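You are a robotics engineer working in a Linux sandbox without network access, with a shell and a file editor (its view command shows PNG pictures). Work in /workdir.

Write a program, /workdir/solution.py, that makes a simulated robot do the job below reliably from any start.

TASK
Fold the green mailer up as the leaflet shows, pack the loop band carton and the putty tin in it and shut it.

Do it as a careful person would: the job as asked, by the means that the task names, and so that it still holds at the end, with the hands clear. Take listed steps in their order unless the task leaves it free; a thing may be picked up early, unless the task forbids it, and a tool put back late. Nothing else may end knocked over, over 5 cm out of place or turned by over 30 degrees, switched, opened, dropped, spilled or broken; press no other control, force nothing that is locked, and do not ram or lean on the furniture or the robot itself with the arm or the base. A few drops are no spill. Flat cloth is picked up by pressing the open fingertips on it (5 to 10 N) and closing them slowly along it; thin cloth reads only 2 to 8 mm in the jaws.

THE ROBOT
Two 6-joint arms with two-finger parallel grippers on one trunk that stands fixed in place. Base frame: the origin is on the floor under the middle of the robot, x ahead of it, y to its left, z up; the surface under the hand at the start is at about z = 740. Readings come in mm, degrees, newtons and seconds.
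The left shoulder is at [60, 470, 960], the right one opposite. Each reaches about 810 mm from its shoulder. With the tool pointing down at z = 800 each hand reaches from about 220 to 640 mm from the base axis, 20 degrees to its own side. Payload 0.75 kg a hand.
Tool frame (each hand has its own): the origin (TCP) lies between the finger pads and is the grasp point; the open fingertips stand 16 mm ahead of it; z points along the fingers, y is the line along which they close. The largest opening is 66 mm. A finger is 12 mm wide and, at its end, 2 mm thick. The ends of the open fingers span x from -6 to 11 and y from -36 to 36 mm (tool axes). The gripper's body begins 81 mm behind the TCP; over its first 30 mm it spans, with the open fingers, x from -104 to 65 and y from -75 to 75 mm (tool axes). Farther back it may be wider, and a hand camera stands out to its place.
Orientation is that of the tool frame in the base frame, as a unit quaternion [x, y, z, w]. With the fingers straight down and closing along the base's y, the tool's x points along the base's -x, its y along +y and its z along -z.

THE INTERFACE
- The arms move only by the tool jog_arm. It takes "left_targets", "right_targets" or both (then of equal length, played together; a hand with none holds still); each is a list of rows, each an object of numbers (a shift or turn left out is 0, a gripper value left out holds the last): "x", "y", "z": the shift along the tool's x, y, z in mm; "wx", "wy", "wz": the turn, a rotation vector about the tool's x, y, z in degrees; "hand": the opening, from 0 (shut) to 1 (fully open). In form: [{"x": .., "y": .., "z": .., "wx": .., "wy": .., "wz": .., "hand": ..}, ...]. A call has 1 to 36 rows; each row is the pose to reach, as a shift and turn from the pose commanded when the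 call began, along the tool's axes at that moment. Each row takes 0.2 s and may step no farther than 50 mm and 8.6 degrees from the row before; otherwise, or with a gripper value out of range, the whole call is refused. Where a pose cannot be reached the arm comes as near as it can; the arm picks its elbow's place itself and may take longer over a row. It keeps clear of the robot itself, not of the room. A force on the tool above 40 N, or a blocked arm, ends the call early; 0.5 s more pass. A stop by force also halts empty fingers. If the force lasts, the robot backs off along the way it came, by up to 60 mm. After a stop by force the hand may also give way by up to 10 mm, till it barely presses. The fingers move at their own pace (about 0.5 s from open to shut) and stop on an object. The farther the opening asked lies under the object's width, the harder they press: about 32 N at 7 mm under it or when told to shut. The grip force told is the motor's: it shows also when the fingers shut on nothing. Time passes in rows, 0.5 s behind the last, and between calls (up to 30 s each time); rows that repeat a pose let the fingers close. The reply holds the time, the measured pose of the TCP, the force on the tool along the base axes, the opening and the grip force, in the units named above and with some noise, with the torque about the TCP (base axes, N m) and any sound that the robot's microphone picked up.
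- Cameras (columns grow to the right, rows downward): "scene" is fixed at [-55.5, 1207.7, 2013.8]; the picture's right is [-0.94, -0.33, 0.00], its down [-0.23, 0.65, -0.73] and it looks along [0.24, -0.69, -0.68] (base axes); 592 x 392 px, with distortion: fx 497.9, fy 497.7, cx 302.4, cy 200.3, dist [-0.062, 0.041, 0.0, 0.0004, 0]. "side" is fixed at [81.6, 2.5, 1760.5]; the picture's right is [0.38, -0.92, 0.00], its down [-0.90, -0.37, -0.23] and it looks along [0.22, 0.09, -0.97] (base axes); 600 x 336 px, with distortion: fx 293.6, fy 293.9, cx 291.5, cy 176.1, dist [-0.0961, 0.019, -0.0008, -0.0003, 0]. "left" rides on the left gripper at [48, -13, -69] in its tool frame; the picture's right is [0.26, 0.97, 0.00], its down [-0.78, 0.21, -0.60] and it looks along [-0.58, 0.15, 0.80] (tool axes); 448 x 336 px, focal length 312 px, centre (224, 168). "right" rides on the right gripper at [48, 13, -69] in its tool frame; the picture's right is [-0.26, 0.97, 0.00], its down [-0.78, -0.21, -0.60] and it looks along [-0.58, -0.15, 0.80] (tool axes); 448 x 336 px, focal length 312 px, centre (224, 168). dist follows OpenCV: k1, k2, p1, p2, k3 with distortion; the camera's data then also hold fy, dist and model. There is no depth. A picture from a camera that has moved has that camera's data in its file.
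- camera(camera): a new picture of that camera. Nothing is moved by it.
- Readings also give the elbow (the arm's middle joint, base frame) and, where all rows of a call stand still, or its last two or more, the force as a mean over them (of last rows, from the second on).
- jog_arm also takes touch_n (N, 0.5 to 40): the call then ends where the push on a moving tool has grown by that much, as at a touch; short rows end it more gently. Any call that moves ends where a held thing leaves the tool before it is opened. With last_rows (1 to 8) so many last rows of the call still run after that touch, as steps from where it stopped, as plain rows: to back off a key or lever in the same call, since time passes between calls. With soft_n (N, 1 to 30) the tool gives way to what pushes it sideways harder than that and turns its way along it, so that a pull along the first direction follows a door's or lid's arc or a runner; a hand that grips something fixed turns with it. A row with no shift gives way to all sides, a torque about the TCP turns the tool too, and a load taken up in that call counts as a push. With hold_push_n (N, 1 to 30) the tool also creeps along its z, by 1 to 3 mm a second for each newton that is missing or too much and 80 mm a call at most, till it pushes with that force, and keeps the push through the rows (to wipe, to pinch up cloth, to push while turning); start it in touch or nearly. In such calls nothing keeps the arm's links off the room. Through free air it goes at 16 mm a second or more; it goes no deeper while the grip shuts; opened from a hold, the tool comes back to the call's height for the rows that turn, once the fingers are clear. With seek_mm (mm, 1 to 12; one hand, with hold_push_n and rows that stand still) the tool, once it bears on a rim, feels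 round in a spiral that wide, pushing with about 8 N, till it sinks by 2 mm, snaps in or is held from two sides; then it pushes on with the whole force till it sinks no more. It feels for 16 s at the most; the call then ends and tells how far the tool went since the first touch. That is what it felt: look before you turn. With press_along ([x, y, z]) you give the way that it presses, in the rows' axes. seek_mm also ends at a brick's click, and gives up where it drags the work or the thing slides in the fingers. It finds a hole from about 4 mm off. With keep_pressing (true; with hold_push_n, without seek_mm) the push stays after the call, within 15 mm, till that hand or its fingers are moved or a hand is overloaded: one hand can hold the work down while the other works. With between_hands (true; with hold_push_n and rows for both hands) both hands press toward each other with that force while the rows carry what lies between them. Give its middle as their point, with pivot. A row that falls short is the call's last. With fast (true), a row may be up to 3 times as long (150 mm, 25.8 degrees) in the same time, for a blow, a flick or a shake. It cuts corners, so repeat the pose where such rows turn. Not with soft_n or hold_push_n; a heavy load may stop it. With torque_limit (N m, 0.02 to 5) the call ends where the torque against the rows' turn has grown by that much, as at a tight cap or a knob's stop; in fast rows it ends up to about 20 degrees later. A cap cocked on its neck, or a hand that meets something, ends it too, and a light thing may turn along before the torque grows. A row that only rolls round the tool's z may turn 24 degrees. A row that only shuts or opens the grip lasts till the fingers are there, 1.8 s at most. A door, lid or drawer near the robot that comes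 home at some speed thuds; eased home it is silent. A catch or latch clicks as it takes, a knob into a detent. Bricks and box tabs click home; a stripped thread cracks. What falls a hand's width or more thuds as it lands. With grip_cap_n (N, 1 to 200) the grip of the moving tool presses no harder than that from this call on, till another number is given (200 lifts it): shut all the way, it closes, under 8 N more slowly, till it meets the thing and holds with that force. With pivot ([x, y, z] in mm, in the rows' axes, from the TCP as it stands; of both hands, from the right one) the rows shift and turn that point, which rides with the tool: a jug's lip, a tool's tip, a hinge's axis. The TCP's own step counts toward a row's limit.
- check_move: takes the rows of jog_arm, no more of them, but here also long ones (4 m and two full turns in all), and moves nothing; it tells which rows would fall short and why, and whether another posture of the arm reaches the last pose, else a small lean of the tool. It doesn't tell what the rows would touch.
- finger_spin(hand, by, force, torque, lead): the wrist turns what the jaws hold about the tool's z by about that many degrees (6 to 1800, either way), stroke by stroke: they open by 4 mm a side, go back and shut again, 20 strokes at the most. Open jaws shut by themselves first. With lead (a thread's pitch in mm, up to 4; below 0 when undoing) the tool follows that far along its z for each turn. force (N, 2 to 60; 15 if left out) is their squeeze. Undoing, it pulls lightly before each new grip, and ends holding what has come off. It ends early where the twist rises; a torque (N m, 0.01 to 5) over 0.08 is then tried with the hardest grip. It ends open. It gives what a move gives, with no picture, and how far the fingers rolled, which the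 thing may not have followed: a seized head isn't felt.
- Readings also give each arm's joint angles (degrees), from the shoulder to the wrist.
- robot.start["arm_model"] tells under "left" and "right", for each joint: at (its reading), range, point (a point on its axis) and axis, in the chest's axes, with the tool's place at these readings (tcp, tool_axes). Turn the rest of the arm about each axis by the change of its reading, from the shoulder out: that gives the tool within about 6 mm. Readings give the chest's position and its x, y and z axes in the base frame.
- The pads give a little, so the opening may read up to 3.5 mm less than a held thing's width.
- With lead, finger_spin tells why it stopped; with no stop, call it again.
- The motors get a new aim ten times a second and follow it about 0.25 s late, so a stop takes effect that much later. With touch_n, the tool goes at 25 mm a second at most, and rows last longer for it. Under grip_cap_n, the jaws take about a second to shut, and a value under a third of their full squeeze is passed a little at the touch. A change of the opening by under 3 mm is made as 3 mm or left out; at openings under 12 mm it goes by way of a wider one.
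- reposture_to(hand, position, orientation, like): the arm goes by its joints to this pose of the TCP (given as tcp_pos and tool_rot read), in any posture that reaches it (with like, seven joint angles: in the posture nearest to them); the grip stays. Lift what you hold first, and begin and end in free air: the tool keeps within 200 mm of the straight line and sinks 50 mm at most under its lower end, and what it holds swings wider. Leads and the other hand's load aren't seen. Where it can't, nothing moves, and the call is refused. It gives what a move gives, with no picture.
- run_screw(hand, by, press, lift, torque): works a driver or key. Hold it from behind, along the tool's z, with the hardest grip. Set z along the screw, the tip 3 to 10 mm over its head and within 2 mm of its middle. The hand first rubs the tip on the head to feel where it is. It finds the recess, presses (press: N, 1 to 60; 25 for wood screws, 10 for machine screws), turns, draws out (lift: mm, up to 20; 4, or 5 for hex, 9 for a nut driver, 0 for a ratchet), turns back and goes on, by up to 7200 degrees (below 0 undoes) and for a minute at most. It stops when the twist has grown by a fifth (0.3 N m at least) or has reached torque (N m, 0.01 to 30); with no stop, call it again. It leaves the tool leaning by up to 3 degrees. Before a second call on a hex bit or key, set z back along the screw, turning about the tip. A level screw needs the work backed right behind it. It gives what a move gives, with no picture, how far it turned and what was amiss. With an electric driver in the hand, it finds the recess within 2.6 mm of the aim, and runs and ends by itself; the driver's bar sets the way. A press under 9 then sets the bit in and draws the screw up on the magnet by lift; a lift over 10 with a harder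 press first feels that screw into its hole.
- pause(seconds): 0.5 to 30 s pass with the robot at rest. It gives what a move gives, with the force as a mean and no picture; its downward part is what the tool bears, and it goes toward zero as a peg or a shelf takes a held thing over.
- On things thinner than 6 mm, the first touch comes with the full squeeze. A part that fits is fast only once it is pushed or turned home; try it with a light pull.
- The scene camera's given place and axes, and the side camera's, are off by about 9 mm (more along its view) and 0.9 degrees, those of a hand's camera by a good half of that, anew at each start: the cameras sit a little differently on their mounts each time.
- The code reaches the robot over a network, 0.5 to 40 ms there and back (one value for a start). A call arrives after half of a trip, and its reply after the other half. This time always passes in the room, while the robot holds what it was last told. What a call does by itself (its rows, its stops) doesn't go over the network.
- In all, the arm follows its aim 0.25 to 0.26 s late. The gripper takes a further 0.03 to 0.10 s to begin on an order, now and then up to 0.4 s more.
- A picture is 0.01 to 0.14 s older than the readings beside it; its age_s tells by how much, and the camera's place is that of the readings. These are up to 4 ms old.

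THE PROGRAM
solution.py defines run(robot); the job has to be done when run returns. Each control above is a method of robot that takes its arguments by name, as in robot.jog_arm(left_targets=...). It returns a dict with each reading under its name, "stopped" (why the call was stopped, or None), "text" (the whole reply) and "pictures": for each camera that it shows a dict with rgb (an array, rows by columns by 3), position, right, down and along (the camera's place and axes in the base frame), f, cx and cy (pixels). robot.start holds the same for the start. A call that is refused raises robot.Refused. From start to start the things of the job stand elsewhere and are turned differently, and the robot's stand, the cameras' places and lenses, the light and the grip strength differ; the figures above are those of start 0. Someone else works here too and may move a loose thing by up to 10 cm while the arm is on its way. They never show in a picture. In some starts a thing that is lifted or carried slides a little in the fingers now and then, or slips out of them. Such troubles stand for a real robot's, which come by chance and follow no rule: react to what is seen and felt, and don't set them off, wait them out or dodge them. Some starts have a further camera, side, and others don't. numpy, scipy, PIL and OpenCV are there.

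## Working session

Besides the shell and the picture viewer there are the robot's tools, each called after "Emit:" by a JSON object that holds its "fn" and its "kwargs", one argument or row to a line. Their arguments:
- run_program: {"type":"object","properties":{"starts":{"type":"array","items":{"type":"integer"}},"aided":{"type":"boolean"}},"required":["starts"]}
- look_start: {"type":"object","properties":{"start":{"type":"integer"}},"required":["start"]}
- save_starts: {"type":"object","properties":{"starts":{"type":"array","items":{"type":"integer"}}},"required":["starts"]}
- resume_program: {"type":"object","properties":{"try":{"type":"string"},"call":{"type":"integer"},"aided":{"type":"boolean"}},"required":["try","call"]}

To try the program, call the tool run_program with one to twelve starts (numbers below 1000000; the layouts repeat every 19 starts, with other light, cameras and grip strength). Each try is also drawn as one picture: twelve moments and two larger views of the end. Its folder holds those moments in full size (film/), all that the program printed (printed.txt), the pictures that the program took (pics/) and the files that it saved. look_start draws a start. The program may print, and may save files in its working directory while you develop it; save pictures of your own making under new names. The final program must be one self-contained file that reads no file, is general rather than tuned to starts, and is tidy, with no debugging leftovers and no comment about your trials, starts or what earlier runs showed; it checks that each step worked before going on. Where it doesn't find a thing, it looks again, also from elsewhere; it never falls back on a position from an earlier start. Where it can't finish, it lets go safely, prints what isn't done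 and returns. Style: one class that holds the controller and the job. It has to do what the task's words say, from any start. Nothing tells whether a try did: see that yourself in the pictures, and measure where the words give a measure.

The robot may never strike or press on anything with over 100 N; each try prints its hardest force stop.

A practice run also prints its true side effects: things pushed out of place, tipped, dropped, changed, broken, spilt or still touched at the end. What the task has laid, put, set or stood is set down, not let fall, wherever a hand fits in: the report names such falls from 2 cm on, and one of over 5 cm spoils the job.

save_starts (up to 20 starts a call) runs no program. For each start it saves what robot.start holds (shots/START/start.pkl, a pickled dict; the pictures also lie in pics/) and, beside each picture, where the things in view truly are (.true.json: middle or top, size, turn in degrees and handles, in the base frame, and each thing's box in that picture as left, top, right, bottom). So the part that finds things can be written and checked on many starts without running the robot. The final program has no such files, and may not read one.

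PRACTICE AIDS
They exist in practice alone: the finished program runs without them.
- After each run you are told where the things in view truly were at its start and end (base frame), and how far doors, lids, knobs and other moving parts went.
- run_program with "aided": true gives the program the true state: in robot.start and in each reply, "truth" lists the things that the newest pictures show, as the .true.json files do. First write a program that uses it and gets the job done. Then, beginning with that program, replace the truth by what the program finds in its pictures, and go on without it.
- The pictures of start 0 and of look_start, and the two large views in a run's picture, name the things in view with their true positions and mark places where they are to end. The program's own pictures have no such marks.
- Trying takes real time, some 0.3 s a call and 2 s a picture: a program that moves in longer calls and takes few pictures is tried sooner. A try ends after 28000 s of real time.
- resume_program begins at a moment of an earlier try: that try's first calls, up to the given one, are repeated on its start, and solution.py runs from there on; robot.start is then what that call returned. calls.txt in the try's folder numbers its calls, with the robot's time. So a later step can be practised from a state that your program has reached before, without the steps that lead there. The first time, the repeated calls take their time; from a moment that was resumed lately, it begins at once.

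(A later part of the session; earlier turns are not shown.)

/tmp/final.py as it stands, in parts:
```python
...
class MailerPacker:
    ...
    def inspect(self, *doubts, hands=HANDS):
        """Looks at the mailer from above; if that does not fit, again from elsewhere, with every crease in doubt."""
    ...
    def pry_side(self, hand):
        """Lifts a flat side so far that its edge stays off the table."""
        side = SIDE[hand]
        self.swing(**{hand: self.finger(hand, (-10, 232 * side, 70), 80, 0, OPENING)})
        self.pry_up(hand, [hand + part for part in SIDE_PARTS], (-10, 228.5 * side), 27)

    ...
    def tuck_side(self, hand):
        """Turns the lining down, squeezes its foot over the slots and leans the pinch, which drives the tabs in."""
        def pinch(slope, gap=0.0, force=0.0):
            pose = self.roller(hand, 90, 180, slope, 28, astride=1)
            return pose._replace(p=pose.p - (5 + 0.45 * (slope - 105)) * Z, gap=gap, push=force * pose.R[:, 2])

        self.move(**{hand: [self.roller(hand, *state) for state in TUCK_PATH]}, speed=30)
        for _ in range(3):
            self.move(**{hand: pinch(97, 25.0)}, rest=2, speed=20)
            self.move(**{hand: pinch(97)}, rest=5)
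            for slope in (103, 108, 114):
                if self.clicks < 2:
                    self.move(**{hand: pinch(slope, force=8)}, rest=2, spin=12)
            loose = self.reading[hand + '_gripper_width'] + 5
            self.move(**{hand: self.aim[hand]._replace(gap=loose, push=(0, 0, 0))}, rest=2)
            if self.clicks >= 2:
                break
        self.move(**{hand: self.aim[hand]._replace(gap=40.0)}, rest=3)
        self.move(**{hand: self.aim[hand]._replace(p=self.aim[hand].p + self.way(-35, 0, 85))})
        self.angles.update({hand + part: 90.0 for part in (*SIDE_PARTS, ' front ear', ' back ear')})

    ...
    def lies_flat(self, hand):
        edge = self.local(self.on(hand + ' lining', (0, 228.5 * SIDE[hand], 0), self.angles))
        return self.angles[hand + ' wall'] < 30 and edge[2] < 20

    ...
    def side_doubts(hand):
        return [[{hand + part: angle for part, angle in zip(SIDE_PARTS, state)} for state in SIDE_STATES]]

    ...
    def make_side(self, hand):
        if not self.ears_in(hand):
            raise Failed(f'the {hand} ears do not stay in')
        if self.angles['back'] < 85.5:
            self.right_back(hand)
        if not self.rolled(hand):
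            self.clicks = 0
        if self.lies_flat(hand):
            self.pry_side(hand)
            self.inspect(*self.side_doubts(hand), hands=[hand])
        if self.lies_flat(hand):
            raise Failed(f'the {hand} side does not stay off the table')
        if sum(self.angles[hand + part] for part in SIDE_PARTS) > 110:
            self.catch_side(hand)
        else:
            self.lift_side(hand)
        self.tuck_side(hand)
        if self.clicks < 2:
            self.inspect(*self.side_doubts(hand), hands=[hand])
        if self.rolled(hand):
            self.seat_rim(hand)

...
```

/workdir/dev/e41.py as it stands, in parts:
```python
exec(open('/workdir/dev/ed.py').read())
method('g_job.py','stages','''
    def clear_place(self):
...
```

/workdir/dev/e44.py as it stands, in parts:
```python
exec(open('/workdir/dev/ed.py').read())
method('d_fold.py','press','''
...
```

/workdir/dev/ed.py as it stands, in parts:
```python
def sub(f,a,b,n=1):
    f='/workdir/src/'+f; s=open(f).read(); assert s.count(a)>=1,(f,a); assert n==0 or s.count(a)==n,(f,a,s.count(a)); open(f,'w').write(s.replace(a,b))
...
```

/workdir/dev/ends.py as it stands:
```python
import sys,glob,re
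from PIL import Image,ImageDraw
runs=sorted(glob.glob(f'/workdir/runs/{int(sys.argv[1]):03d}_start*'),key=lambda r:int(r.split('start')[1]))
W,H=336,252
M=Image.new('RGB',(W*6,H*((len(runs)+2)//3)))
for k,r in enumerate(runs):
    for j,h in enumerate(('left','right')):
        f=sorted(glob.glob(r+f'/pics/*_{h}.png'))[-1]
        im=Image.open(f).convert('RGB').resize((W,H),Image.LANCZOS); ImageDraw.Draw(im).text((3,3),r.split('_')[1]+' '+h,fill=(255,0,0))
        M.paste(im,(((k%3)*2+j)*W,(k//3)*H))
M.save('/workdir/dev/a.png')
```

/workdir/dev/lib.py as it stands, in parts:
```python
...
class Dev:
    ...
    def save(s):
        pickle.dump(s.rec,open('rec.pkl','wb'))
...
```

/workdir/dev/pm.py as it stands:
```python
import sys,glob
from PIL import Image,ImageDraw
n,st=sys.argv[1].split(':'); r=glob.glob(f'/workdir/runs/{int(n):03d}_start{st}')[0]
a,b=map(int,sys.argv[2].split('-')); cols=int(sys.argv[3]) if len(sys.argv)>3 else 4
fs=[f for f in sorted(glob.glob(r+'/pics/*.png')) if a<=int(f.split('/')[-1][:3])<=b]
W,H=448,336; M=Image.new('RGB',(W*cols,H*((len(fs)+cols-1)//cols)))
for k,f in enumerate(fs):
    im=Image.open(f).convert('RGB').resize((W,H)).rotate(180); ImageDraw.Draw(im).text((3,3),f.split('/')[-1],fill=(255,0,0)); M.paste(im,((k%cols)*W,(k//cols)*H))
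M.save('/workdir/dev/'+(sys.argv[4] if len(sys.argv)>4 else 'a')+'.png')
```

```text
truly, at the start (base frame, mm): green mailer middle [306.0, 11.0, 741.0], turned -74.0 degrees; loop band carton middle [222.0, 337.0, 749.0], turned -33.0 degrees; green mailer inside top [310.0, 12.0, 743.0], turned -74.0 degrees; putty tin middle [533.0, -242.0, 749.0], turned -162.0 degrees; green mailer left back ear middle [360.0, 154.0, 741.0], turned to 0.0 degrees (shut 90.0, open 0.0); green mailer left lid wing middle [453.0, 169.0, 741.0], turned to 0.0 degrees (shut 90.0, open 0.0); green mailer right outer wall middle [342.0, -114.0, 741.0], turned to 0.0 degrees (shut 90.0, open 0.0); green mailer left wall top middle [260.0, 170.0, 741.0], turned to 0.0 degrees (shut 90.0, open 0.0); green mailer right wall top middle [352.0, -147.0, 741.0], turned to 0.0 degrees (shut 90.0, open 0.0); green mailer left outer wall middle [269.0, 136.0, 741.0], turned to 0.0 degrees (shut 90.0, open 0.0); green mailer left inner wall middle [250.0, 202.0, 741.0], turned to 0.0 degrees (shut 90.0, open 0.0); green mailer right inner wall middle [362.0, -180.0, 741.0], turned to 0.0 degrees (shut 90.0, open 0.0); green mailer right front ear middle [252.0, -132.0, 741.0], turned to -0.0 degrees (shut 90.0, open 0.0); green mailer right back ear middle [428.0, -81.0, 741.0], turned to 0.0 degrees (shut 90.0, open 0.0); green mailer back wall middle [395.0, 37.0, 741.0], turned to -0.0 degrees (shut 90.0, open 0.0); green mailer lid middle [483.0, 63.0, 741.0], turned to -0.0 degrees (shut 90.0, open 0.0)
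truly, at the end (base frame, mm): green mailer middle [401.0, -1.0, 741.0], turned -91.0 degrees; loop band carton middle [404.0, 36.0, 752.0], turned 179.0 degrees; green mailer inside top [405.0, -1.0, 743.0], turned -91.0 degrees; putty tin middle [389.0, -35.0, 752.0], turned -164.0 degrees; thumb nut middle [400.0, 475.0, 747.0], turned 180.0 degrees; thumb nut middle [460.0, 475.0, 747.0], turned 180.0 degrees; thumb nut middle [400.0, 535.0, 747.0], turned 180.0 degrees; thumb nut middle [460.0, 535.0, 747.0], turned 180.0 degrees; cover rail middle [430.0, 604.0, 744.0], turned 0.0 degrees; green mailer right wall top middle [400.0, -96.0, 805.0], turned to 90.2 degrees (shut 90.0, open 0.0); cover rail middle [430.0, 660.0, 744.0], turned 0.0 degrees; green mailer left wall top middle [402.0, 94.0, 805.0], turned to 90.2 degrees (shut 90.0, open 0.0); green mailer right outer wall middle [400.0, -100.0, 773.0], turned to 89.6 degrees (shut 90.0, open 0.0); green mailer right front ear middle [366.0, -96.0, 772.0], turned to 89.5 degrees (shut 90.0, open 0.0); green mailer right inner wall middle [400.0, -92.0, 773.0], turned to 89.2 degrees (shut 90.0, open 0.0); green mailer right lid wing middle [401.0, -88.0, 779.0], turned to 89.0 degrees (shut 90.0, open 0.0)
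truly, parts that move: green mailer left back ear turns from 90 (shut) to 0 (open) degrees: 0 at the start, -62.9 to 141.5 on the way, 89.6 at the end; green mailer left lid wing turns from 90 (shut) to 0 (open) degrees: 0 at the start, -27.6 to 93.5 on the way, 89 at the end; green mailer right outer wall turns from 90 (shut) to 0 (open) degrees: 0 at the start, -0.1 to 90.4 on the way, 89.6 at the end; green mailer left wall top turns from 90 (shut) to 0 (open) degrees: 0 at the start, 0 to 97 on the way, 90.2 at the end; green mailer right wall top turns from 90 (shut) to 0 (open) degrees: 0 at the start, 0 to 98.3 on the way, 90.2 at the end; green mailer left outer wall turns from 90 (shut) to 0 (open) degrees: 0 at the start, 0 to 90.4 on the way, 89.6 at the end; green mailer left inner wall turns from 90 (shut) to 0 (open) degrees: 0 at the start, 0 to 107.9 on the way, 89.1 at the end; green mailer right inner wall turns from 90 (shut) to 0 (open) degrees: 0 at the start, 0 to 110.3 on the way, 89.2 at the end
The mailer is folded, packed and shut.

start 414: the program ran to its end; ended at 835 s after 385 calls; force stops 0; side effects: none; picture: runs/091_start414/film.png
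truly, at the start (base frame, mm): green mailer middle [256.0, 21.0, 741.0], turned -109.0 degrees; loop band carton middle [217.0, 363.0, 749.0], turned -98.0 degrees; green mailer inside top [260.0, 20.0, 743.0], turned -109.0 degrees; putty tin middle [345.0, -275.0, 749.0], turned -106.0 degrees; green mailer right lid wing middle [396.0, -143.0, 741.0], turned to 0.0 degrees (shut 90.0, open 0.0); green mailer lid middle [431.0, -38.0, 741.0], turned to -0.0 degrees (shut 90.0, open 0.0); green mailer right back ear middle [303.0, -124.0, 741.0], turned to 0.0 degrees (shut 90.0, open 0.0); green mailer back wall middle [344.0, -9.0, 741.0], turned to -0.0 degrees (shut 90.0, open 0.0); green mailer tuck flap middle [514.0, -66.0, 741.0], turned to -0.0 degrees (shut 90.0, open 0.0); green mailer left lid wing middle [467.0, 66.0, 741.0], turned to 0.0 degrees (shut 90.0, open 0.0); green mailer right outer wall middle [214.0, -102.0, 741.0], turned to 0.0 degrees (shut 90.0, open 0.0); green mailer right wall top middle [203.0, -135.0, 741.0], turned to 0.0 degrees (shut 90.0, open 0.0); green mailer left back ear middle [382.0, 108.0, 741.0], turned to 0.0 degrees (shut 90.0, open 0.0); green mailer right inner wall middle [192.0, -167.0, 741.0], turned to 0.0 degrees (shut 90.0, open 0.0); green mailer left outer wall middle [298.0, 144.0, 741.0], turned to 0.0 degrees (shut 90.0, open 0.0); green mailer left front ear middle [208.0, 166.0, 741.0], turned to -0.0 degrees (shut 90.0, open 0.0)
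truly, at the end (base frame, mm): green mailer middle [404.0, -7.0, 741.0], turned -90.0 degrees; loop band carton middle [408.0, 29.0, 752.0], turned 0.0 degrees; green mailer inside top [408.0, -7.0, 743.0], turned -90.0 degrees; putty tin middle [392.0, -41.0, 752.0], turned -107.0 degrees; thumb nut middle [400.0, 425.0, 747.0], turned 180.0 degrees; thumb nut middle [400.0, 485.0, 747.0], turned 180.0 degrees; thumb nut middle [460.0, 425.0, 747.0], turned 180.0 degrees; thumb nut middle [460.0, 485.0, 747.0], turned 180.0 degrees; cover rail middle [430.0, 554.0, 744.0], turned 0.0 degrees; cover rail middle [430.0, 610.0, 744.0], turned 0.0 degrees; green mailer right wall top middle [405.0, -102.0, 804.0], turned to 91.1 degrees (shut 90.0, open 0.0); green mailer left wall top middle [404.0, 89.0, 805.0], turned to 88.2 degrees (shut 90.0, open 0.0); green mailer right outer wall middle [405.0, -105.0, 773.0], turned to 89.6 degrees (shut 90.0, open 0.0); green mailer right inner wall middle [405.0, -98.0, 773.0], turned to 88.5 degrees (shut 90.0, open 0.0); green mailer right lid wing middle [405.0, -94.0, 779.0], turned to 88.7 degrees (shut 90.0, open 0.0); green mailer right back ear middle [438.0, -102.0, 771.0], turned to 89.6 degrees (shut 90.0, open 0.0)
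truly, parts that move: green mailer right lid wing turns from 90 (shut) to 0 (open) degrees: 0 at the start, -0.1 to 93.3 on the way, 88.7 at the end; green mailer lid turns from 90 (shut) to 0 (open) degrees: -0 at the start, -4 to 91.1 on the way, 91.1 at the end; green mailer right back ear turns from 90 (shut) to 0 (open) degrees: 0 at the start, -68.2 to 148.7 on the way, 89.6 at the end; green mailer back wall turns from 90 (shut) to 0 (open) degrees: -0 at the start, -0 to 159.1 on the way, 91.1 at the end; green mailer tuck flap turns from 90 (shut) to 0 (open) degrees: -0 at the start, -0 to 122 on the way, 88.5 at the end; green mailer left lid wing turns from 90 (shut) to 0 (open) degrees: 0 at the start, -28.2 to 93.7 on the way, 89 at the end; green mailer right outer wall turns from 90 (shut) to 0 (open) degrees: 0 at the start, -0.1 to 90.4 on the way, 89.6 at the end; green mailer right wall top turns from 90 (shut) to 0 (open) degrees: 0 at the start, 0 to 98.3 on the way, 91.1 at the end
The mailer is folded, packed and shut.

start 417: the program ran to its end; ended at 964 s after 467 calls; force stops 0; side effects: none; picture: runs/091_start417/film.png
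truly, at the start (base frame, mm): green mailer middle [324.0, -86.0, 741.0], turned -78.0 degrees; loop band carton middle [348.0, 343.0, 749.0], turned 99.0 degrees; green mailer inside top [327.0, -85.0, 743.0], turned -78.0 degrees; putty tin middle [562.0, -261.0, 749.0], turned -169.0 degrees; green mailer left wall top middle [289.0, 76.0, 741.0], turned to 0.0 degrees (shut 90.0, open 0.0); green mailer left inner wall middle [282.0, 109.0, 741.0], turned to 0.0 degrees (shut 90.0, open 0.0); green mailer left back ear middle [388.0, 53.0, 741.0], turned to 0.0 degrees (shut 90.0, open 0.0); green mailer left outer wall middle [297.0, 42.0, 741.0], turned to 0.0 degrees (shut 90.0, open 0.0); green mailer right inner wall middle [365.0, -280.0, 741.0], turned to 0.0 degrees (shut 90.0, open 0.0); green mailer right wall top middle [358.0, -247.0, 741.0], turned to 0.0 degrees (shut 90.0, open 0.0); green mailer right back ear middle [439.0, -186.0, 741.0], turned to 0.0 degrees (shut 90.0, open 0.0); green mailer right outer wall middle [350.0, -213.0, 741.0], turned to 0.0 degrees (shut 90.0, open 0.0); green mailer left lid wing middle [482.0, 61.0, 741.0], turned to 0.0 degrees (shut 90.0, open 0.0); green mailer left front ear middle [209.0, 15.0, 741.0], turned to -0.0 degrees (shut 90.0, open 0.0); green mailer back wall middle [415.0, -66.0, 741.0], turned to -0.0 degrees (shut 90.0, open 0.0); green mailer right lid wing middle [528.0, -155.0, 741.0], turned to 0.0 degrees (shut 90.0, open 0.0)
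truly, at the end (base frame, mm): green mailer middle [399.0, -3.0, 741.0], turned -93.0 degrees; loop band carton middle [403.0, 34.0, 752.0], turned -3.0 degrees; green mailer inside top [403.0, -3.0, 743.0], turned -93.0 degrees; putty tin middle [389.0, -38.0, 752.0], turned -170.0 degrees; thumb nut middle [450.0, 375.0, 747.0], turned 180.0 degrees; thumb nut middle [450.0, 435.0, 747.0], turned 180.0 degrees; thumb nut middle [510.0, 375.0, 747.0], turned 180.0 degrees; thumb nut middle [510.0, 435.0, 747.0], turned 180.0 degrees; cover rail middle [480.0, 504.0, 744.0], turned 0.0 degrees; cover rail middle [480.0, 560.0, 744.0], turned 0.0 degrees; green mailer right wall top middle [394.0, -98.0, 804.0], turned to 90.8 degrees (shut 90.0, open 0.0); green mailer left wall top middle [403.0, 92.0, 805.0], turned to 89.8 degrees (shut 90.0, open 0.0); green mailer right outer wall middle [394.0, -101.0, 773.0], turned to 89.6 degrees (shut 90.0, open 0.0); green mailer right front ear middle [360.0, -97.0, 772.0], turned to 89.5 degrees (shut 90.0, open 0.0); green mailer right inner wall middle [394.0, -95.0, 773.0], turned to 89.6 degrees (shut 90.0, open 0.0); green mailer right lid wing middle [395.0, -91.0, 779.0], turned to 87.9 degrees (shut 90.0, open 0.0)
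truly, parts that move: green mailer left wall top turns from 90 (shut) to 0 (open) degrees: 0 at the start, 0 to 98.4 on the way, 89.8 at the end; green mailer left inner wall turns from 90 (shut) to 0 (open) degrees: 0 at the start, 0 to 108.3 on the way, 89.6 at the end; green mailer left back ear turns from 90 (shut) to 0 (open) degrees: 0 at the start, -57.3 to 138.6 on the way, 89.6 at the end; green mailer left outer wall turns from 90 (shut) to 0 (open) degrees: 0 at the start, -0.1 to 90.4 on the way, 89.6 at the end; green mailer right inner wall turns from 90 (shut) to 0 (open) degrees: 0 at the start, 0 to 108.2 on the way, 89.6 at the end; green mailer right wall top turns from 90 (shut) to 0 (open) degrees: 0 at the start, 0 to 98.3 on the way, 90.8 at the end; green mailer right back ear turns from 90 (shut) to 0 (open) degrees: 0 at the start, -57.3 to 147.6 on the way, 89.6 at the end; green mailer right outer wall turns from 90 (shut) to 0 (open) degrees: 0 at the start, -0.1 to 90.4 on the way, 89.6 at the end
The mailer is folded, packed and shut.

start 427: the program ran to its end; ended at 854 s after 397 calls; force stops 0; side effects: none; picture: runs/091_start427/film.png
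truly, at the start (base frame, mm): green mailer middle [272.0, -114.0, 741.0], turned -96.0 degrees; loop band carton middle [331.0, 306.0, 749.0], turned -82.0 degrees; green mailer inside top [276.0, -114.0, 743.0], turned -96.0 degrees; putty tin middle [399.0, -368.0, 749.0], turned -52.0 degrees; green mailer left back ear middle [376.0, -1.0, 741.0], turned to 0.0 degrees (shut 90.0, open 0.0); green mailer left outer wall middle [286.0, 16.0, 741.0], turned to 0.0 degrees (shut 90.0, open 0.0); green mailer left wall top middle [289.0, 50.0, 741.0], turned to 0.0 degrees (shut 90.0, open 0.0); green mailer left inner wall middle [293.0, 85.0, 741.0], turned to 0.0 degrees (shut 90.0, open 0.0); green mailer left lid wing middle [468.0, -23.0, 741.0], turned to 0.0 degrees (shut 90.0, open 0.0); green mailer back wall middle [365.0, -123.0, 741.0], turned to -0.0 degrees (shut 90.0, open 0.0); green mailer left front ear middle [194.0, 17.0, 741.0], turned to -0.0 degrees (shut 90.0, open 0.0); green mailer right lid wing middle [445.0, -242.0, 741.0], turned to 0.0 degrees (shut 90.0, open 0.0); green mailer lid middle [456.0, -132.0, 741.0], turned to -0.0 degrees (shut 90.0, open 0.0); green mailer right back ear middle [351.0, -245.0, 741.0], turned to 0.0 degrees (shut 90.0, open 0.0); green mailer front wall middle [180.0, -104.0, 741.0], turned to 0.0 degrees (shut 90.0, open 0.0); green mailer right inner wall middle [252.0, -312.0, 741.0], turned to 0.0 degrees (shut 90.0, open 0.0)
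truly, at the end (base frame, mm): green mailer middle [404.0, -6.0, 741.0], turned -91.0 degrees; loop band carton middle [407.0, 31.0, 752.0], turned 179.0 degrees; green mailer inside top [408.0, -6.0, 743.0], turned -91.0 degrees; putty tin middle [394.0, -41.0, 752.0], turned 6.0 degrees; thumb nut middle [400.0, 385.0, 747.0], turned -180.0 degrees; thumb nut middle [400.0, 325.0, 747.0], turned -180.0 degrees; cover rail middle [430.0, 454.0, 744.0], turned 0.0 degrees; thumb nut middle [460.0, 385.0, 747.0], turned -180.0 degrees; thumb nut middle [460.0, 325.0, 747.0], turned -180.0 degrees; cover rail middle [430.0, 510.0, 744.0], turned 0.0 degrees; green mailer right wall top middle [402.0, -101.0, 804.0], turned to 91.0 degrees (shut 90.0, open 0.0); green mailer left wall top middle [406.0, 89.0, 805.0], turned to 89.6 degrees (shut 90.0, open 0.0); green mailer right outer wall middle [402.0, -105.0, 773.0], turned to 89.6 degrees (shut 90.0, open 0.0); green mailer right inner wall middle [402.0, -98.0, 773.0], turned to 88.7 degrees (shut 90.0, open 0.0); green mailer right lid wing middle [403.0, -94.0, 779.0], turned to 88.7 degrees (shut 90.0, open 0.0); green mailer right back ear middle [436.0, -102.0, 771.0], turned to 89.6 degrees (shut 90.0, open 0.0)
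truly, parts that move: green mailer left back ear turns from 90 (shut) to 0 (open) degrees: 0 at the start, -65.7 to 137.5 on the way, 89.6 at the end; green mailer left outer wall turns from 90 (shut) to 0 (open) degrees: 0 at the start, 0 to 90.4 on the way, 89.6 at the end; green mailer left wall top turns from 90 (shut) to 0 (open) degrees: 0 at the start, 0 to 98.4 on the way, 89.6 at the end; green mailer left inner wall turns from 90 (shut) to 0 (open) degrees: 0 at the start, -0.1 to 109.3 on the way, 89.8 at the end; green mailer left lid wing turns from 90 (shut) to 0 (open) degrees: 0 at the start, -29 to 92.8 on the way, 89 at the end; green mailer back wall turns from 90 (shut) to 0 (open) degrees: -0 at the start, -0 to 158.3 on the way, 91 at the end; green mailer left front ear turns from 90 (shut) to 0 (open) degrees: -0 at the start, -70 to 142.4 on the way, 89.5 at the end; green mailer right lid wing turns from 90 (shut) to 0 (open) degrees: 0 at the start, 0 to 93.2 on the way, 88.7 at the end
The mailer is folded, packed and shut.
```

```bash
cd /workdir && python3 dev/ends.py 91; python3 -c "
from PIL import Image
im=Image.open('dev/a.png'); im.resize((im.width*3//4,im.height*3//4)).save('dev/a.png')"
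for r in runs/091_*; do echo "$r n=$(wc -l < $r/calls.txt): $(grep reposture $r/calls.txt | cut -d' ' -f1 | awk 'NR%2==1' | tr '\n' ' ')"; done; cmp solution.py dev/final_090.py && echo same; grep -n -i -E "truth|pickle|open\(|self\.note|debug|trial" solution.py | head; grep -c "^class " solution.py; grep -n "^class \|^def run" solution.py
```

```text
runs/091_start403 n=390: 1 225 272 
runs/091_start404 n=412: 1 292 
runs/091_start405 n=398: 1 239 284 384 
runs/091_start406 n=397: 1 240 286 
runs/091_start407 n=387: 1 276 
runs/091_start409 n=370: 1 215 
runs/091_start410 n=418: 1 78 
runs/091_start411 n=420: 1 252 
runs/091_start412 n=401: 1 239 387 
runs/091_start414 n=385: 1 220 264 
runs/091_start417 n=467: 1 252 288 319 
runs/091_start427 n=397: 1 286 
same
2
137:class Failed(Exception):
407:class MailerPacker:
1859:def run(robot):
```

View /workdir/dev/a.png

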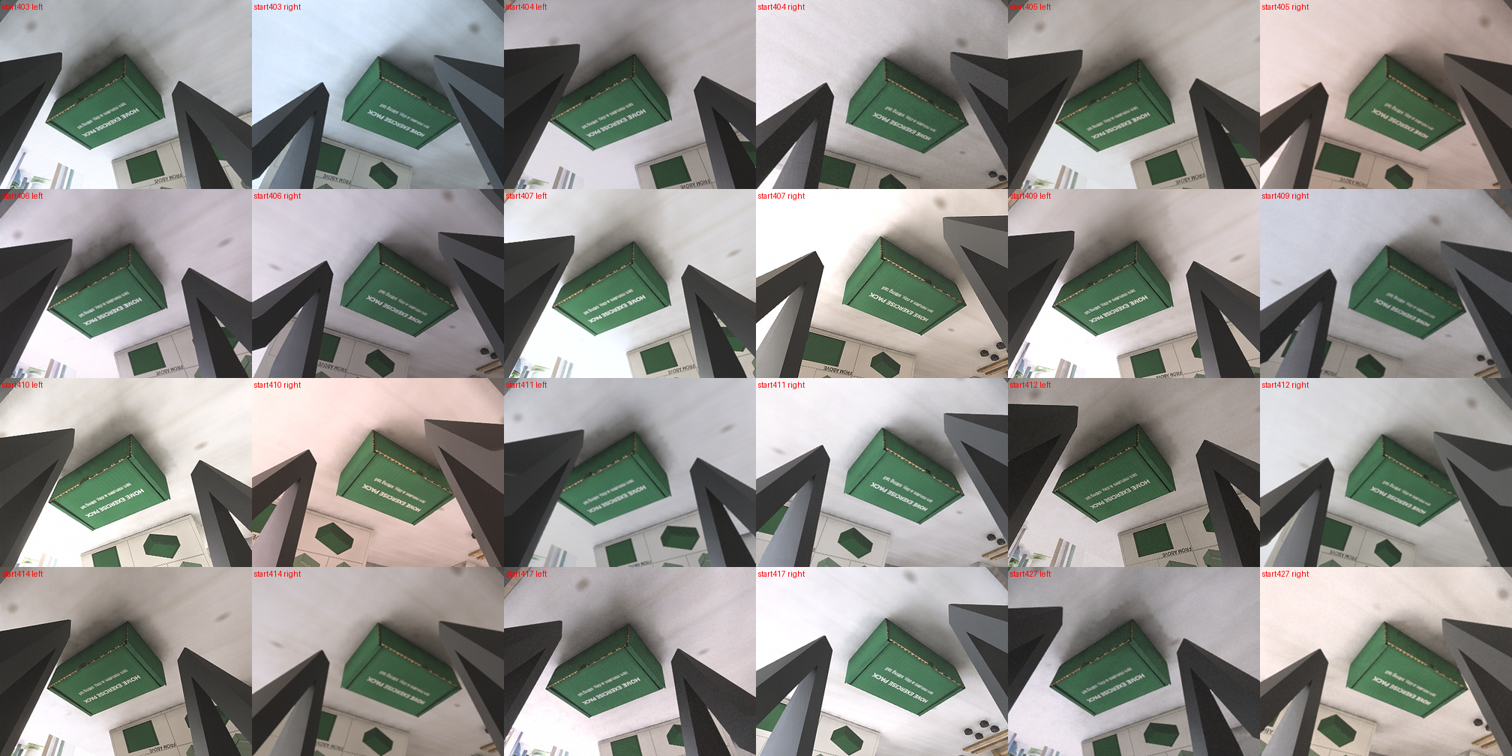

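```bash
cd /workdir && python3 dev/pm.py 91:410 084-120 6 a; python3 dev/pm.py 91:417 265-385 6 b; python3 - <<'EOF'
from PIL import Image
ims=[Image.open(f'/workdir/dev/{k}.png') for k in 'ab']
M=Image.new('RGB',(ims[0].width,sum(i.height for i in ims))); y=0
for i in ims: M.paste(i,(0,y)); y+=i.height
M=M.resize((M.width*2//3,M.height*2//3)); M.save('/workdir/dev/a.png'); print(M.size)
EOF
```

```text
(1792, 896)
```

View /workdir/dev/a.png

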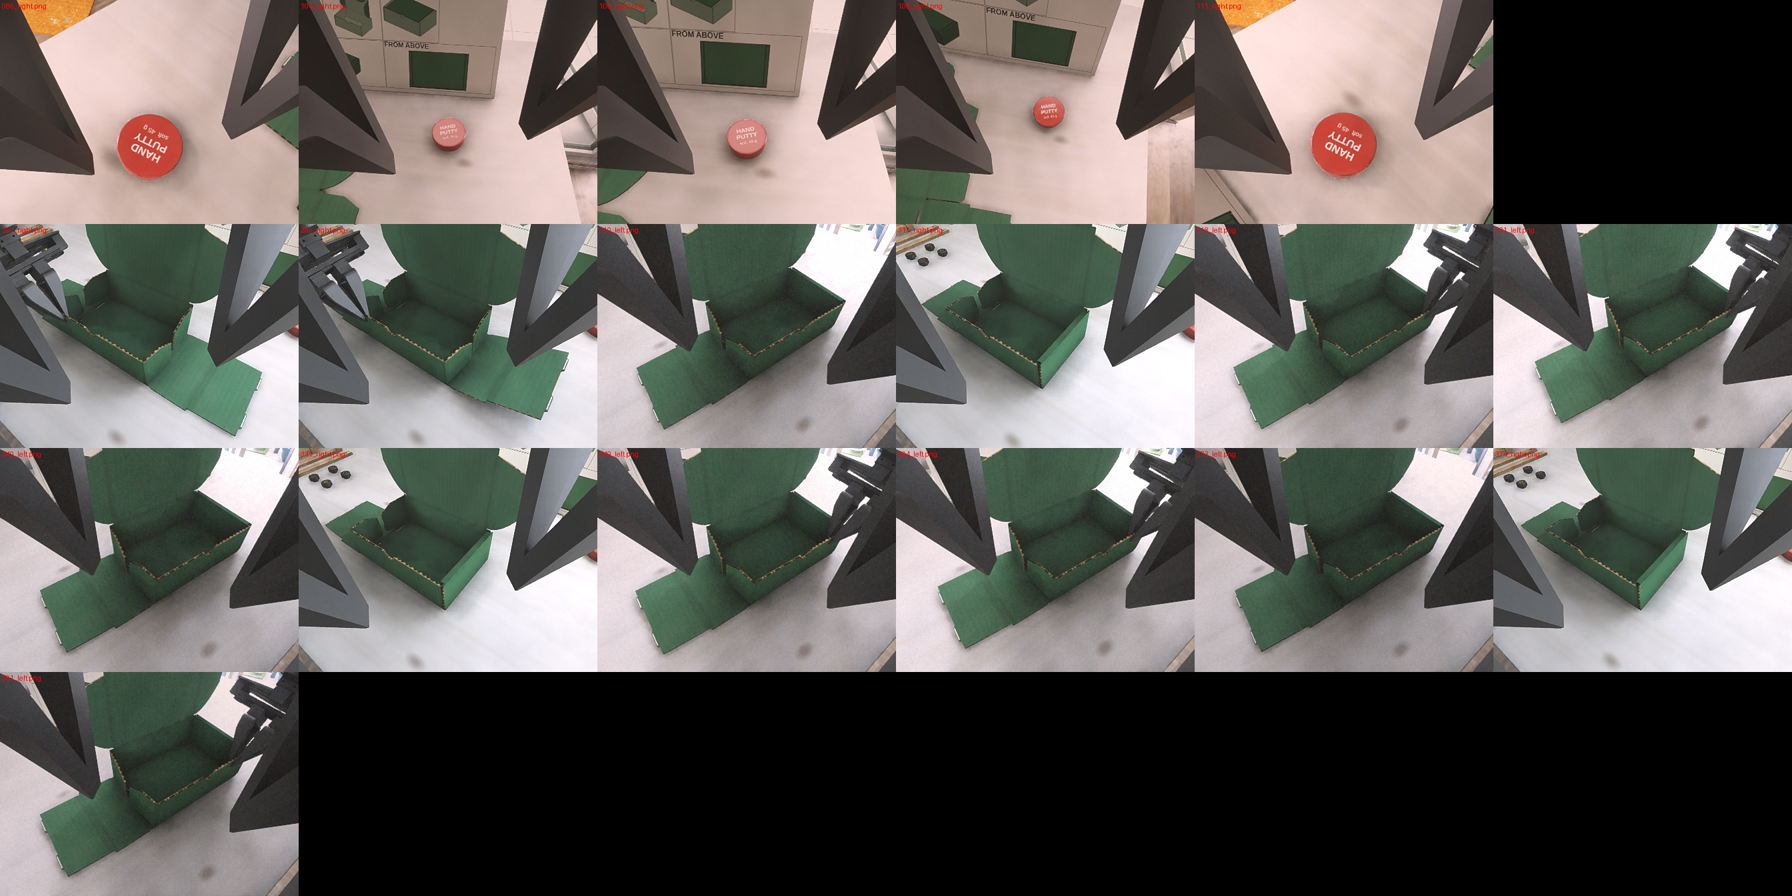

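```bash
cd /workdir && grep -n "def pry" -A42 src/d_fold.py | sed -n 1,110p; sed -n 270,345p runs/091_start417/calls.txt | awk '{printf "%s:%s(%s) ",$1,substr($4,1,3),$2}'
```

```text
64:    def pry(self, hand, creases, edge, top, roll=0.0):
65-        """Lifts a flat panel's edge so far that its crease keeps it off the table; tells whether it came along.
66-
67-        An upright finger is set on the table, slid against the edge and raised a little. That leaves
68-        a chink under the edge, which the finger, now leaning back, catches for the second lift.
69-        """
70-        helper, held = OTHER[hand], self.aim[OTHER[hand]]
71-        inward = -np.array([*PANELS[creases[-1]].outward, 0.0])
72-        heading, stand = 90 * inward[0], np.array([*edge, 0.5]) - 4 * inward
73-
74-        def lifter(point, slope, force=0.0, down=0.0):
75-            return self.finger(hand, point, slope, heading, OPENING, force * inward - down * Z, roll)
76-
77-        def meet_edge(slope):
78-            self.move(**{hand: [lifter(stand + 4 * Z, slope), lifter(stand, slope), lifter(stand, slope, down=2.6)]},
79-                      speed=30, rest=1)
80-            table = self.tip(hand)[2]
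81-            for lift, down in ((-0.5, 1.5), (-0.5, 0.0), (0.3, 0.0)):
82-                self.move(**{hand: lifter((*edge, table + lift), slope, 4, down)}, speed=20, rest=1)
83-                if (self.tip(hand) - stand) @ inward > 2:
84-                    break
85-            return np.append(self.tip(hand)[:2], table)
86-
87-        self.move(**{hand: lifter(stand + 8 * Z, 80)}, speed=100)
88-        touch = meet_edge(80)
89-        for height in np.arange(3, 7.1):
90-            self.move(**{hand: lifter(touch + height * Z, 80, 4)}, speed=20)
91-            if self.tip(hand)[2] > touch[2] + 1 + len(creases):
92-                break
93-        easing = [lifter(touch + (2 + force / 4) * Z, 80, force) for force in (4, 4, 3, 2, 1, 0)]
94-        self.move(**{hand: easing + [lifter(stand + 2 * Z, 80)]}, speed=10)
95-        self.note('chink', height, self.tsum())
96-        touch = meet_edge(72)
97-        arc = []
98-        for bend in np.linspace(0, top, 7):
99-            R, shift = folded(creases[-1], dict.fromkeys(creases, bend))
100-            arc.append((touch + R @ [*edge, 0] + shift - [*edge, 0], max(72, 6 + bend * len(creases))))
101-        forces = np.array([5.5, 5.5, 5.5, 5, 4, 3.5, 3]) * (1.0 if len(creases) == 1 else 0.7)
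102-        self.move(**{hand: [lifter(*stop, force) for stop, force in zip(arc, forces)],
103-                     helper: held._replace(push=held.push - self.way(*2.5 * inward))}, speed=30, rest=2)
104-        end, slope = arc[-1]
105-        overrun = (self.tip(hand) - end) @ inward
106-        self.note('pry', (touch - stand) @ inward, self.tip(hand) - end, self.tsum())
--
112:    def pry_up(self, *how):
113-        if not any(self.pry(*how) for _ in range(4)):
114-            raise Failed('the edge of the card could not be lifted')
115-        self.note('pried', self.tsum())
116-
117-    def under(self, name, edge, angles, face, depth):
118-        """Where a fingertip is when a panel's edge bears on the finger, depth away from the tip.
119-
120-        face is how steep that side of the finger is; a steeper panel bears on the tip itself.
121-        """
122-        R, shift = folded(name, angles)
123-        outward = np.array([*PANELS[name].outward, 0.0])
124-        along = R @ outward
125-        if along @ outward > cos(face) and along[2] >= -0.5:
126-            along = cos(face) * outward + sin(face) * Z
127-        return R @ np.array([*edge, 0.0]) + shift - depth * along
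128-
129-    def withdraw(self, **lengths):
130-        """Draws the hands back along their fingers."""
131-        self.move(**{hand: self.aim[hand]._replace(p=self.aim[hand].p - length * self.aim[hand].R[:, 2], push=(0, 0, 0))
132-                     for hand, length in lengths.items()})
133-
134-    def pinches(self, hand):
135-        return 0.5 < self.reading[hand + '_gripper_width'] < 8
136-
137-    def pinch(self, **poses):
138-        """Shuts the fingers on the card."""
139-        self.move(**poses, rest=4)
140-        if not all(self.pinches(hand) for hand in poses):
141-            raise Failed('the fingers did not get hold of the card')
142-
143-    def retreat(self):
144-        """Sets down what is carried, lets go of the card, draws the hands out and parks them."""
145-        for hand in HANDS:
146-            self.anchor(hand)
147-        if self.load:
148-            self.put_back()
149-        for hand in HANDS:
150-            here = self.aim[hand]
151-            if self.box is not None and here.p[2] < TABLE + 260 and abs(here.p[1]) < 300:
152-                self.move(**{hand: here._replace(gap=20.0 if self.pinches(hand) else None)}, rest=3)
153-                self.withdraw(**{hand: 90})
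154-        self.park()
--
344:    def pry_side(self, hand):
345-        """Lifts a flat side so far that its edge stays off the table."""
346-        side = SIDE[hand]
347-        self.swing(**{hand: self.finger(hand, (-10, 232 * side, 70), 80, 0, OPENING)})
348-        self.pry_up(hand, [hand + part for part in SIDE_PARTS], (-10, 228.5 * side), 27)
349-
350-    def lift_side(self, hand):
351-        """Gets a finger under a side's lining, lifts it till the wall stands and begins to turn it in."""
352-        wall, rim, lining = (self.angles[hand + part] for part in SIDE_PARTS)
353-        path = [(4, 8, 45, 0, 0)] + LIFT_PATH
354-        if wall > 30:
355-            path = [(wall - 4, rim + lining, *state[2:]) for state in path if state[0] <= wall][-1:] + [
356-                (state[0], max(state[1], rim + lining), *state[2:]) for state in path if state[0] > wall]
357-        self.swing(**{hand: raised(self.roller(hand, *path[0][:4], off=25), 60)})
358-        self.move(**{hand: self.roller(hand, *path[0][:4], off=15)}, speed=80)
359-        self.move(**{hand: [self.roller(hand, *state) for state in path]}, speed=30)
360-        self.move(**{hand: self.roller(hand, *LIFT_PATH[-1], astride=15)}, speed=30)
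361-
362-    def catch_side(self, hand):
363-        """Takes a side that has sprung back between the fingers and stands its wall up again."""
364-        walls = np.linspace(np.clip(self.angles[hand + ' wall'] - 10, 24, 80), 90, 8)
365-        states = np.array([np.interp(walls, CATCH_PATH[:, 0], column) for column in CATCH_PATH.T]).T
270:jog(564.8) 271:jog(566.5) 272:jog(567.2) 273:jog(568.3) 274:jog(570.4) 275:cam(570.4) 276:jog(573.6) 277:jog(575.0) 278:jog(576.3) 279:jog(577.4) 280:jog(578.2) 281:jog(580.5) 282:jog(582.0) 283:jog(583.1) 284:jog(588.8) 285:jog(592.3) 286:jog(595.4) 287:cam(595.5) 288:rep(597.3) 289:rep(598.0) 290:jog(599.3) 291:jog(600.5) 292:jog(602.0) 293:jog(603.1) 294:jog(607.2) 295:jog(610.3) 296:cam(610.3) 297:cam(610.4) 298:jog(615.6) 299:jog(617.1) 300:jog(618.9) 301:jog(619.6) 302:jog(620.7) 303:jog(622.6) 304:cam(622.6) 305:jog(625.9) 306:jog(627.2) 307:jog(628.5) 308:jog(629.6) 309:jog(630.3) 310:jog(631.0) 311:jog(631.7) 312:jog(633.8) 313:jog(635.3) 314:jog(636.4) 315:jog(642.1) 316:jog(645.6) 317:jog(648.8) 318:cam(648.8) 319:rep(650.5) 320:rep(651.3) 321:jog(652.6) 322:jog(653.7) 323:jog(655.2) 324:jog(656.3) 325:jog(660.4) 326:jog(663.6) 327:cam(663.6) 328:cam(663.6) 329:jog(668.8) 330:jog(670.4) 331:jog(672.0) 332:jog(672.8) 333:jog(673.9) 334:jog(675.8) 335:cam(675.8) 336:jog(679.1) 337:jog(680.4) 338:jog(681.7) 339:jog(682.8) 340:jog(683.5) 341:jog(684.2) 342:jog(684.9) 343:jog(687.0) 344:jog(688.5) 345:jog(689.6) 
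```

```bash
cd /workdir && sed -n 106,111p src/d_fold.py; sh dev/go.sh left; grep -h "pried" runs/089_*/log.txt | awk '{s=""; for(i=1;i<=NF;i++) if($i ~ /^(LIW|LWT|LOW|RIW|RWT|ROW):/) s=s" "$i; if(s!="") print s}' | tr '\n' ';' | cut -c1-1500
```

```text
        self.note('pry', (touch - stand) @ inward, self.tip(hand) - end, self.tsum())
        away = [(point - 2 * inward, slope) for point, slope in arc[-1:3:-1]]
        away.append((np.append(stand[:2], away[-1][0][2]) - 10 * inward, 72))
        self.move(**{hand: [lifter(*stop) for stop in away], helper: held}, speed=30)
        return overrun < (5 if len(creases) == 1 else 4)

 ROW:19.1; LOW:19.2 RIW:89.1 ROW:89.5 RWT:90.2; ROW:18.8; LOW:18.8 RIW:89.5 ROW:89.5 RWT:89.8; ROW:18.6; LOW:17.9 RIW:87.2 ROW:89.6 RWT:92.1; ROW:18.8; LOW:18.7 RIW:88.6 ROW:89.5 RWT:90.8; ROW:19; LOW:19.2 RIW:89.1 ROW:89.6 RWT:90.2; ROW:19; LOW:19.1 RIW:88.6 ROW:89.5 RWT:90.7; ROW:19.2; LOW:19.1 RIW:85.8 ROW:89.6 RWT:93.6; ROW:19; LOW:18 RIW:88.8 ROW:89.5 RWT:90.6; ROW:19.1; LOW:17.8 RIW:88.9 ROW:89.5 RWT:90.4; ROW:18.4; LOW:19.2 RIW:88.6 ROW:89.5 RWT:90.8; ROW:19.2; LOW:18.1 RIW:88.4 ROW:89.5 RWT:91; ROW:18.4; LOW:18.5 RIW:89.2 ROW:89.5 RWT:90.2;
```

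Emit:
{"fn": "run_program", "kwargs": {
  "starts": [417],
  "aided": true
}}

```text
start 417: the program ran to its end; ended at 639 s after 308 calls; force stops 0; side effects: none; picture: runs/092_start417/film.png
truly, at the start (base frame, mm): green mailer middle [324.0, -86.0, 741.0], turned -78.0 degrees; loop band carton middle [348.0, 343.0, 749.0], turned 99.0 degrees; green mailer inside top [327.0, -85.0, 743.0], turned -78.0 degrees; putty tin middle [562.0, -261.0, 749.0], turned -169.0 degrees; green mailer left wall top middle [289.0, 76.0, 741.0], turned to 0.0 degrees (shut 90.0, open 0.0); green mailer left inner wall middle [282.0, 109.0, 741.0], turned to 0.0 degrees (shut 90.0, open 0.0); green mailer left back ear middle [388.0, 53.0, 741.0], turned to 0.0 degrees (shut 90.0, open 0.0); green mailer left outer wall middle [297.0, 42.0, 741.0], turned to 0.0 degrees (shut 90.0, open 0.0); green mailer right inner wall middle [365.0, -280.0, 741.0], turned to 0.0 degrees (shut 90.0, open 0.0); green mailer right wall top middle [358.0, -247.0, 741.0], turned to 0.0 degrees (shut 90.0, open 0.0); green mailer right back ear middle [439.0, -186.0, 741.0], turned to 0.0 degrees (shut 90.0, open 0.0); green mailer right outer wall middle [350.0, -213.0, 741.0], turned to 0.0 degrees (shut 90.0, open 0.0); green mailer left lid wing middle [482.0, 61.0, 741.0], turned to 0.0 degrees (shut 90.0, open 0.0); green mailer left front ear middle [209.0, 15.0, 741.0], turned to -0.0 degrees (shut 90.0, open 0.0); green mailer back wall middle [415.0, -66.0, 741.0], turned to -0.0 degrees (shut 90.0, open 0.0); green mailer right lid wing middle [528.0, -155.0, 741.0], turned to 0.0 degrees (shut 90.0, open 0.0)
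truly, at the end (base frame, mm): green mailer middle [405.0, -5.0, 741.0], turned -90.0 degrees; loop band carton middle [297.0, 362.0, 749.0], turned 180.0 degrees; green mailer inside top [409.0, -5.0, 743.0], turned -90.0 degrees; putty tin middle [589.0, -261.0, 749.0], turned -169.0 degrees; green mailer left wall top middle [406.0, 91.0, 805.0], turned to 90.4 degrees (shut 90.0, open 0.0); green mailer right wall top middle [404.0, -100.0, 805.0], turned to 89.9 degrees (shut 90.0, open 0.0); green mailer left front ear middle [371.0, 91.0, 772.0], turned to 89.5 degrees (shut 90.0, open 0.0); green mailer right front ear middle [370.0, -100.0, 772.0], turned to 89.5 degrees (shut 90.0, open 0.0); green mailer left lid wing middle [470.0, 105.0, 865.0], turned to -4.0 degrees (shut 90.0, open 0.0); green mailer right lid wing middle [467.0, -115.0, 865.0], turned to 0.9 degrees (shut 90.0, open 0.0); green mailer left outer wall middle [406.0, 94.0, 773.0], turned to 89.6 degrees (shut 90.0, open 0.0); green mailer left inner wall middle [406.0, 87.0, 773.0], turned to 88.9 degrees (shut 90.0, open 0.0); green mailer right outer wall middle [404.0, -103.0, 773.0], turned to 89.6 degrees (shut 90.0, open 0.0); green mailer right inner wall middle [404.0, -96.0, 774.0], turned to 89.5 degrees (shut 90.0, open 0.0); green mailer front wall middle [343.0, -4.0, 773.0], turned to 88.9 degrees (shut 90.0, open 0.0); green mailer tuck flap middle [469.0, -5.0, 952.0], turned to 0.2 degrees (shut 90.0, open 0.0)
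truly, parts that move: green mailer left wall top turns from 90 (shut) to 0 (open) degrees: 0 at the start, -0.1 to 98.3 on the way, 90.4 at the end; green mailer left inner wall turns from 90 (shut) to 0 (open) degrees: 0 at the start, -0.1 to 111 on the way, 88.9 at the end; green mailer left back ear turns from 90 (shut) to 0 (open) degrees: 0 at the start, -61.6 to 137.1 on the way, 89.5 at the end; green mailer left outer wall turns from 90 (shut) to 0 (open) degrees: 0 at the start, 0 to 90.4 on the way, 89.6 at the end; green mailer right inner wall turns from 90 (shut) to 0 (open) degrees: 0 at the start, 0 to 109.5 on the way, 89.5 at the end; green mailer right wall top turns from 90 (shut) to 0 (open) degrees: 0 at the start, 0 to 98.4 on the way, 89.9 at the end; green mailer right back ear turns from 90 (shut) to 0 (open) degrees: 0 at the start, -61.6 to 146.3 on the way, 89.5 at the end; green mailer right outer wall turns from 90 (shut) to 0 (open) degrees: 0 at the start, 0 to 90.4 on the way, 89.6 at the end
```

```bash
cd /workdir && cp dev/final_090.py solution.py; awk '/SNAP ears/{f=1} f' runs/092_start417/log.txt | grep -E "chink|pry|pried|TROUBLE|AGAIN|SNAP|LOC" | sed -E 's/ (BW|FW|L|TF|[LR][FB]E|[LR]LW):[-0-9.]+//g' | cut -c1-190
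```

```text
206 SNAP ears
213 LOC 400,-3,-0 d 0.8,-0.5,0.4 sh 0.82 
227 LOC 399,-3,-0 d -0.7,0.6,0.6 sh 0.80 RFE=85(83) RBE=89(87)
238 chink 5.00 @403,-3,742 y0 t0
241 pry 5.36 0.57,1.39,1.49 @403,-3,742 y0 t0 RIW:9.4 ROW:47.6 RWT:10.2
242 pried @403,-3,742 y0 t0 ROW:19
244 LOC 401,-2,1 d 0.0,0.5,0.2 sh 0.82 ROW=17(19) RWT=1(1) RIW=1(1)
267 LOC 402,-2,0 d 0.2,0.8,-0.2 sh 0.87 ROW=90(90) RWT=88(90) RIW=92(89)
267 SNAP right
274 LOC 403,-1,1 d -0.2,1.9,0.2 sh 0.71 
281 chink 4.00 @405,-4,743 y-1 t1 RIW:89.2 ROW:89.5 RWT:90.1
284 pry 2.75 -0.66,0.09,1.87 @406,-5,743 y-1 t2 LIW:10.3 LOW:43.3 LWT:11.2 RIW:89.2 ROW:89.5 RWT:90.1
285 pried @405,-5,743 y-1 t2 LOW:16.6 RIW:89.3 ROW:89.5 RWT:90.1
287 LOC 404,-5,-1 d 0.5,-0.7,-0.2 sh 0.74 LOW=12(17) LWT=1(1) LIW=1(1)
308 LOC 403,-3,0 d 0.1,1.2,-0.4 sh 0.87 LOW=91(90) LWT=88(90) LIW=92(89)
308 SNAP left
```

```bash
cd /workdir && cat > /tmp/e.py <<'EOF'
exec(open('dev/ed.py').read())
sub('g_job.py','''        if self.lies_flat(hand):
            self.pry_side(hand)
            self.inspect(*self.side_doubts(hand), hands=[hand])
''','''        for _ in range(3):
            if self.lies_flat(hand):
                self.pry_side(hand)
                self.inspect(*self.side_doubts(hand), hands=[hand])
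''',1)
EOF
python3 /tmp/e.py; sh dev/go.sh; python3 dev/fake.py 5 1 | grep calls; python3 dev/final.py && cp solution.py /tmp/final.py && python3 /tmp/unused.py; cp solution.py dev/final_093.py; rm -rf dev/src_093; cp -r src dev/src_093; diff dev/final_090.py solution.py
```

```text
calls 420 pics 67 sim s 839 cpu 59
1861 lines; longest 124
unused fn run
unused fn __init__
[]
1761,1763c1761,1764
<         if self.lies_flat(hand):
<             self.pry_side(hand)
<             self.inspect(*self.side_doubts(hand), hands=[hand])
---
>         for _ in range(3):
>             if self.lies_flat(hand):
>                 self.pry_side(hand)
>                 self.inspect(*self.side_doubts(hand), hands=[hand])
```

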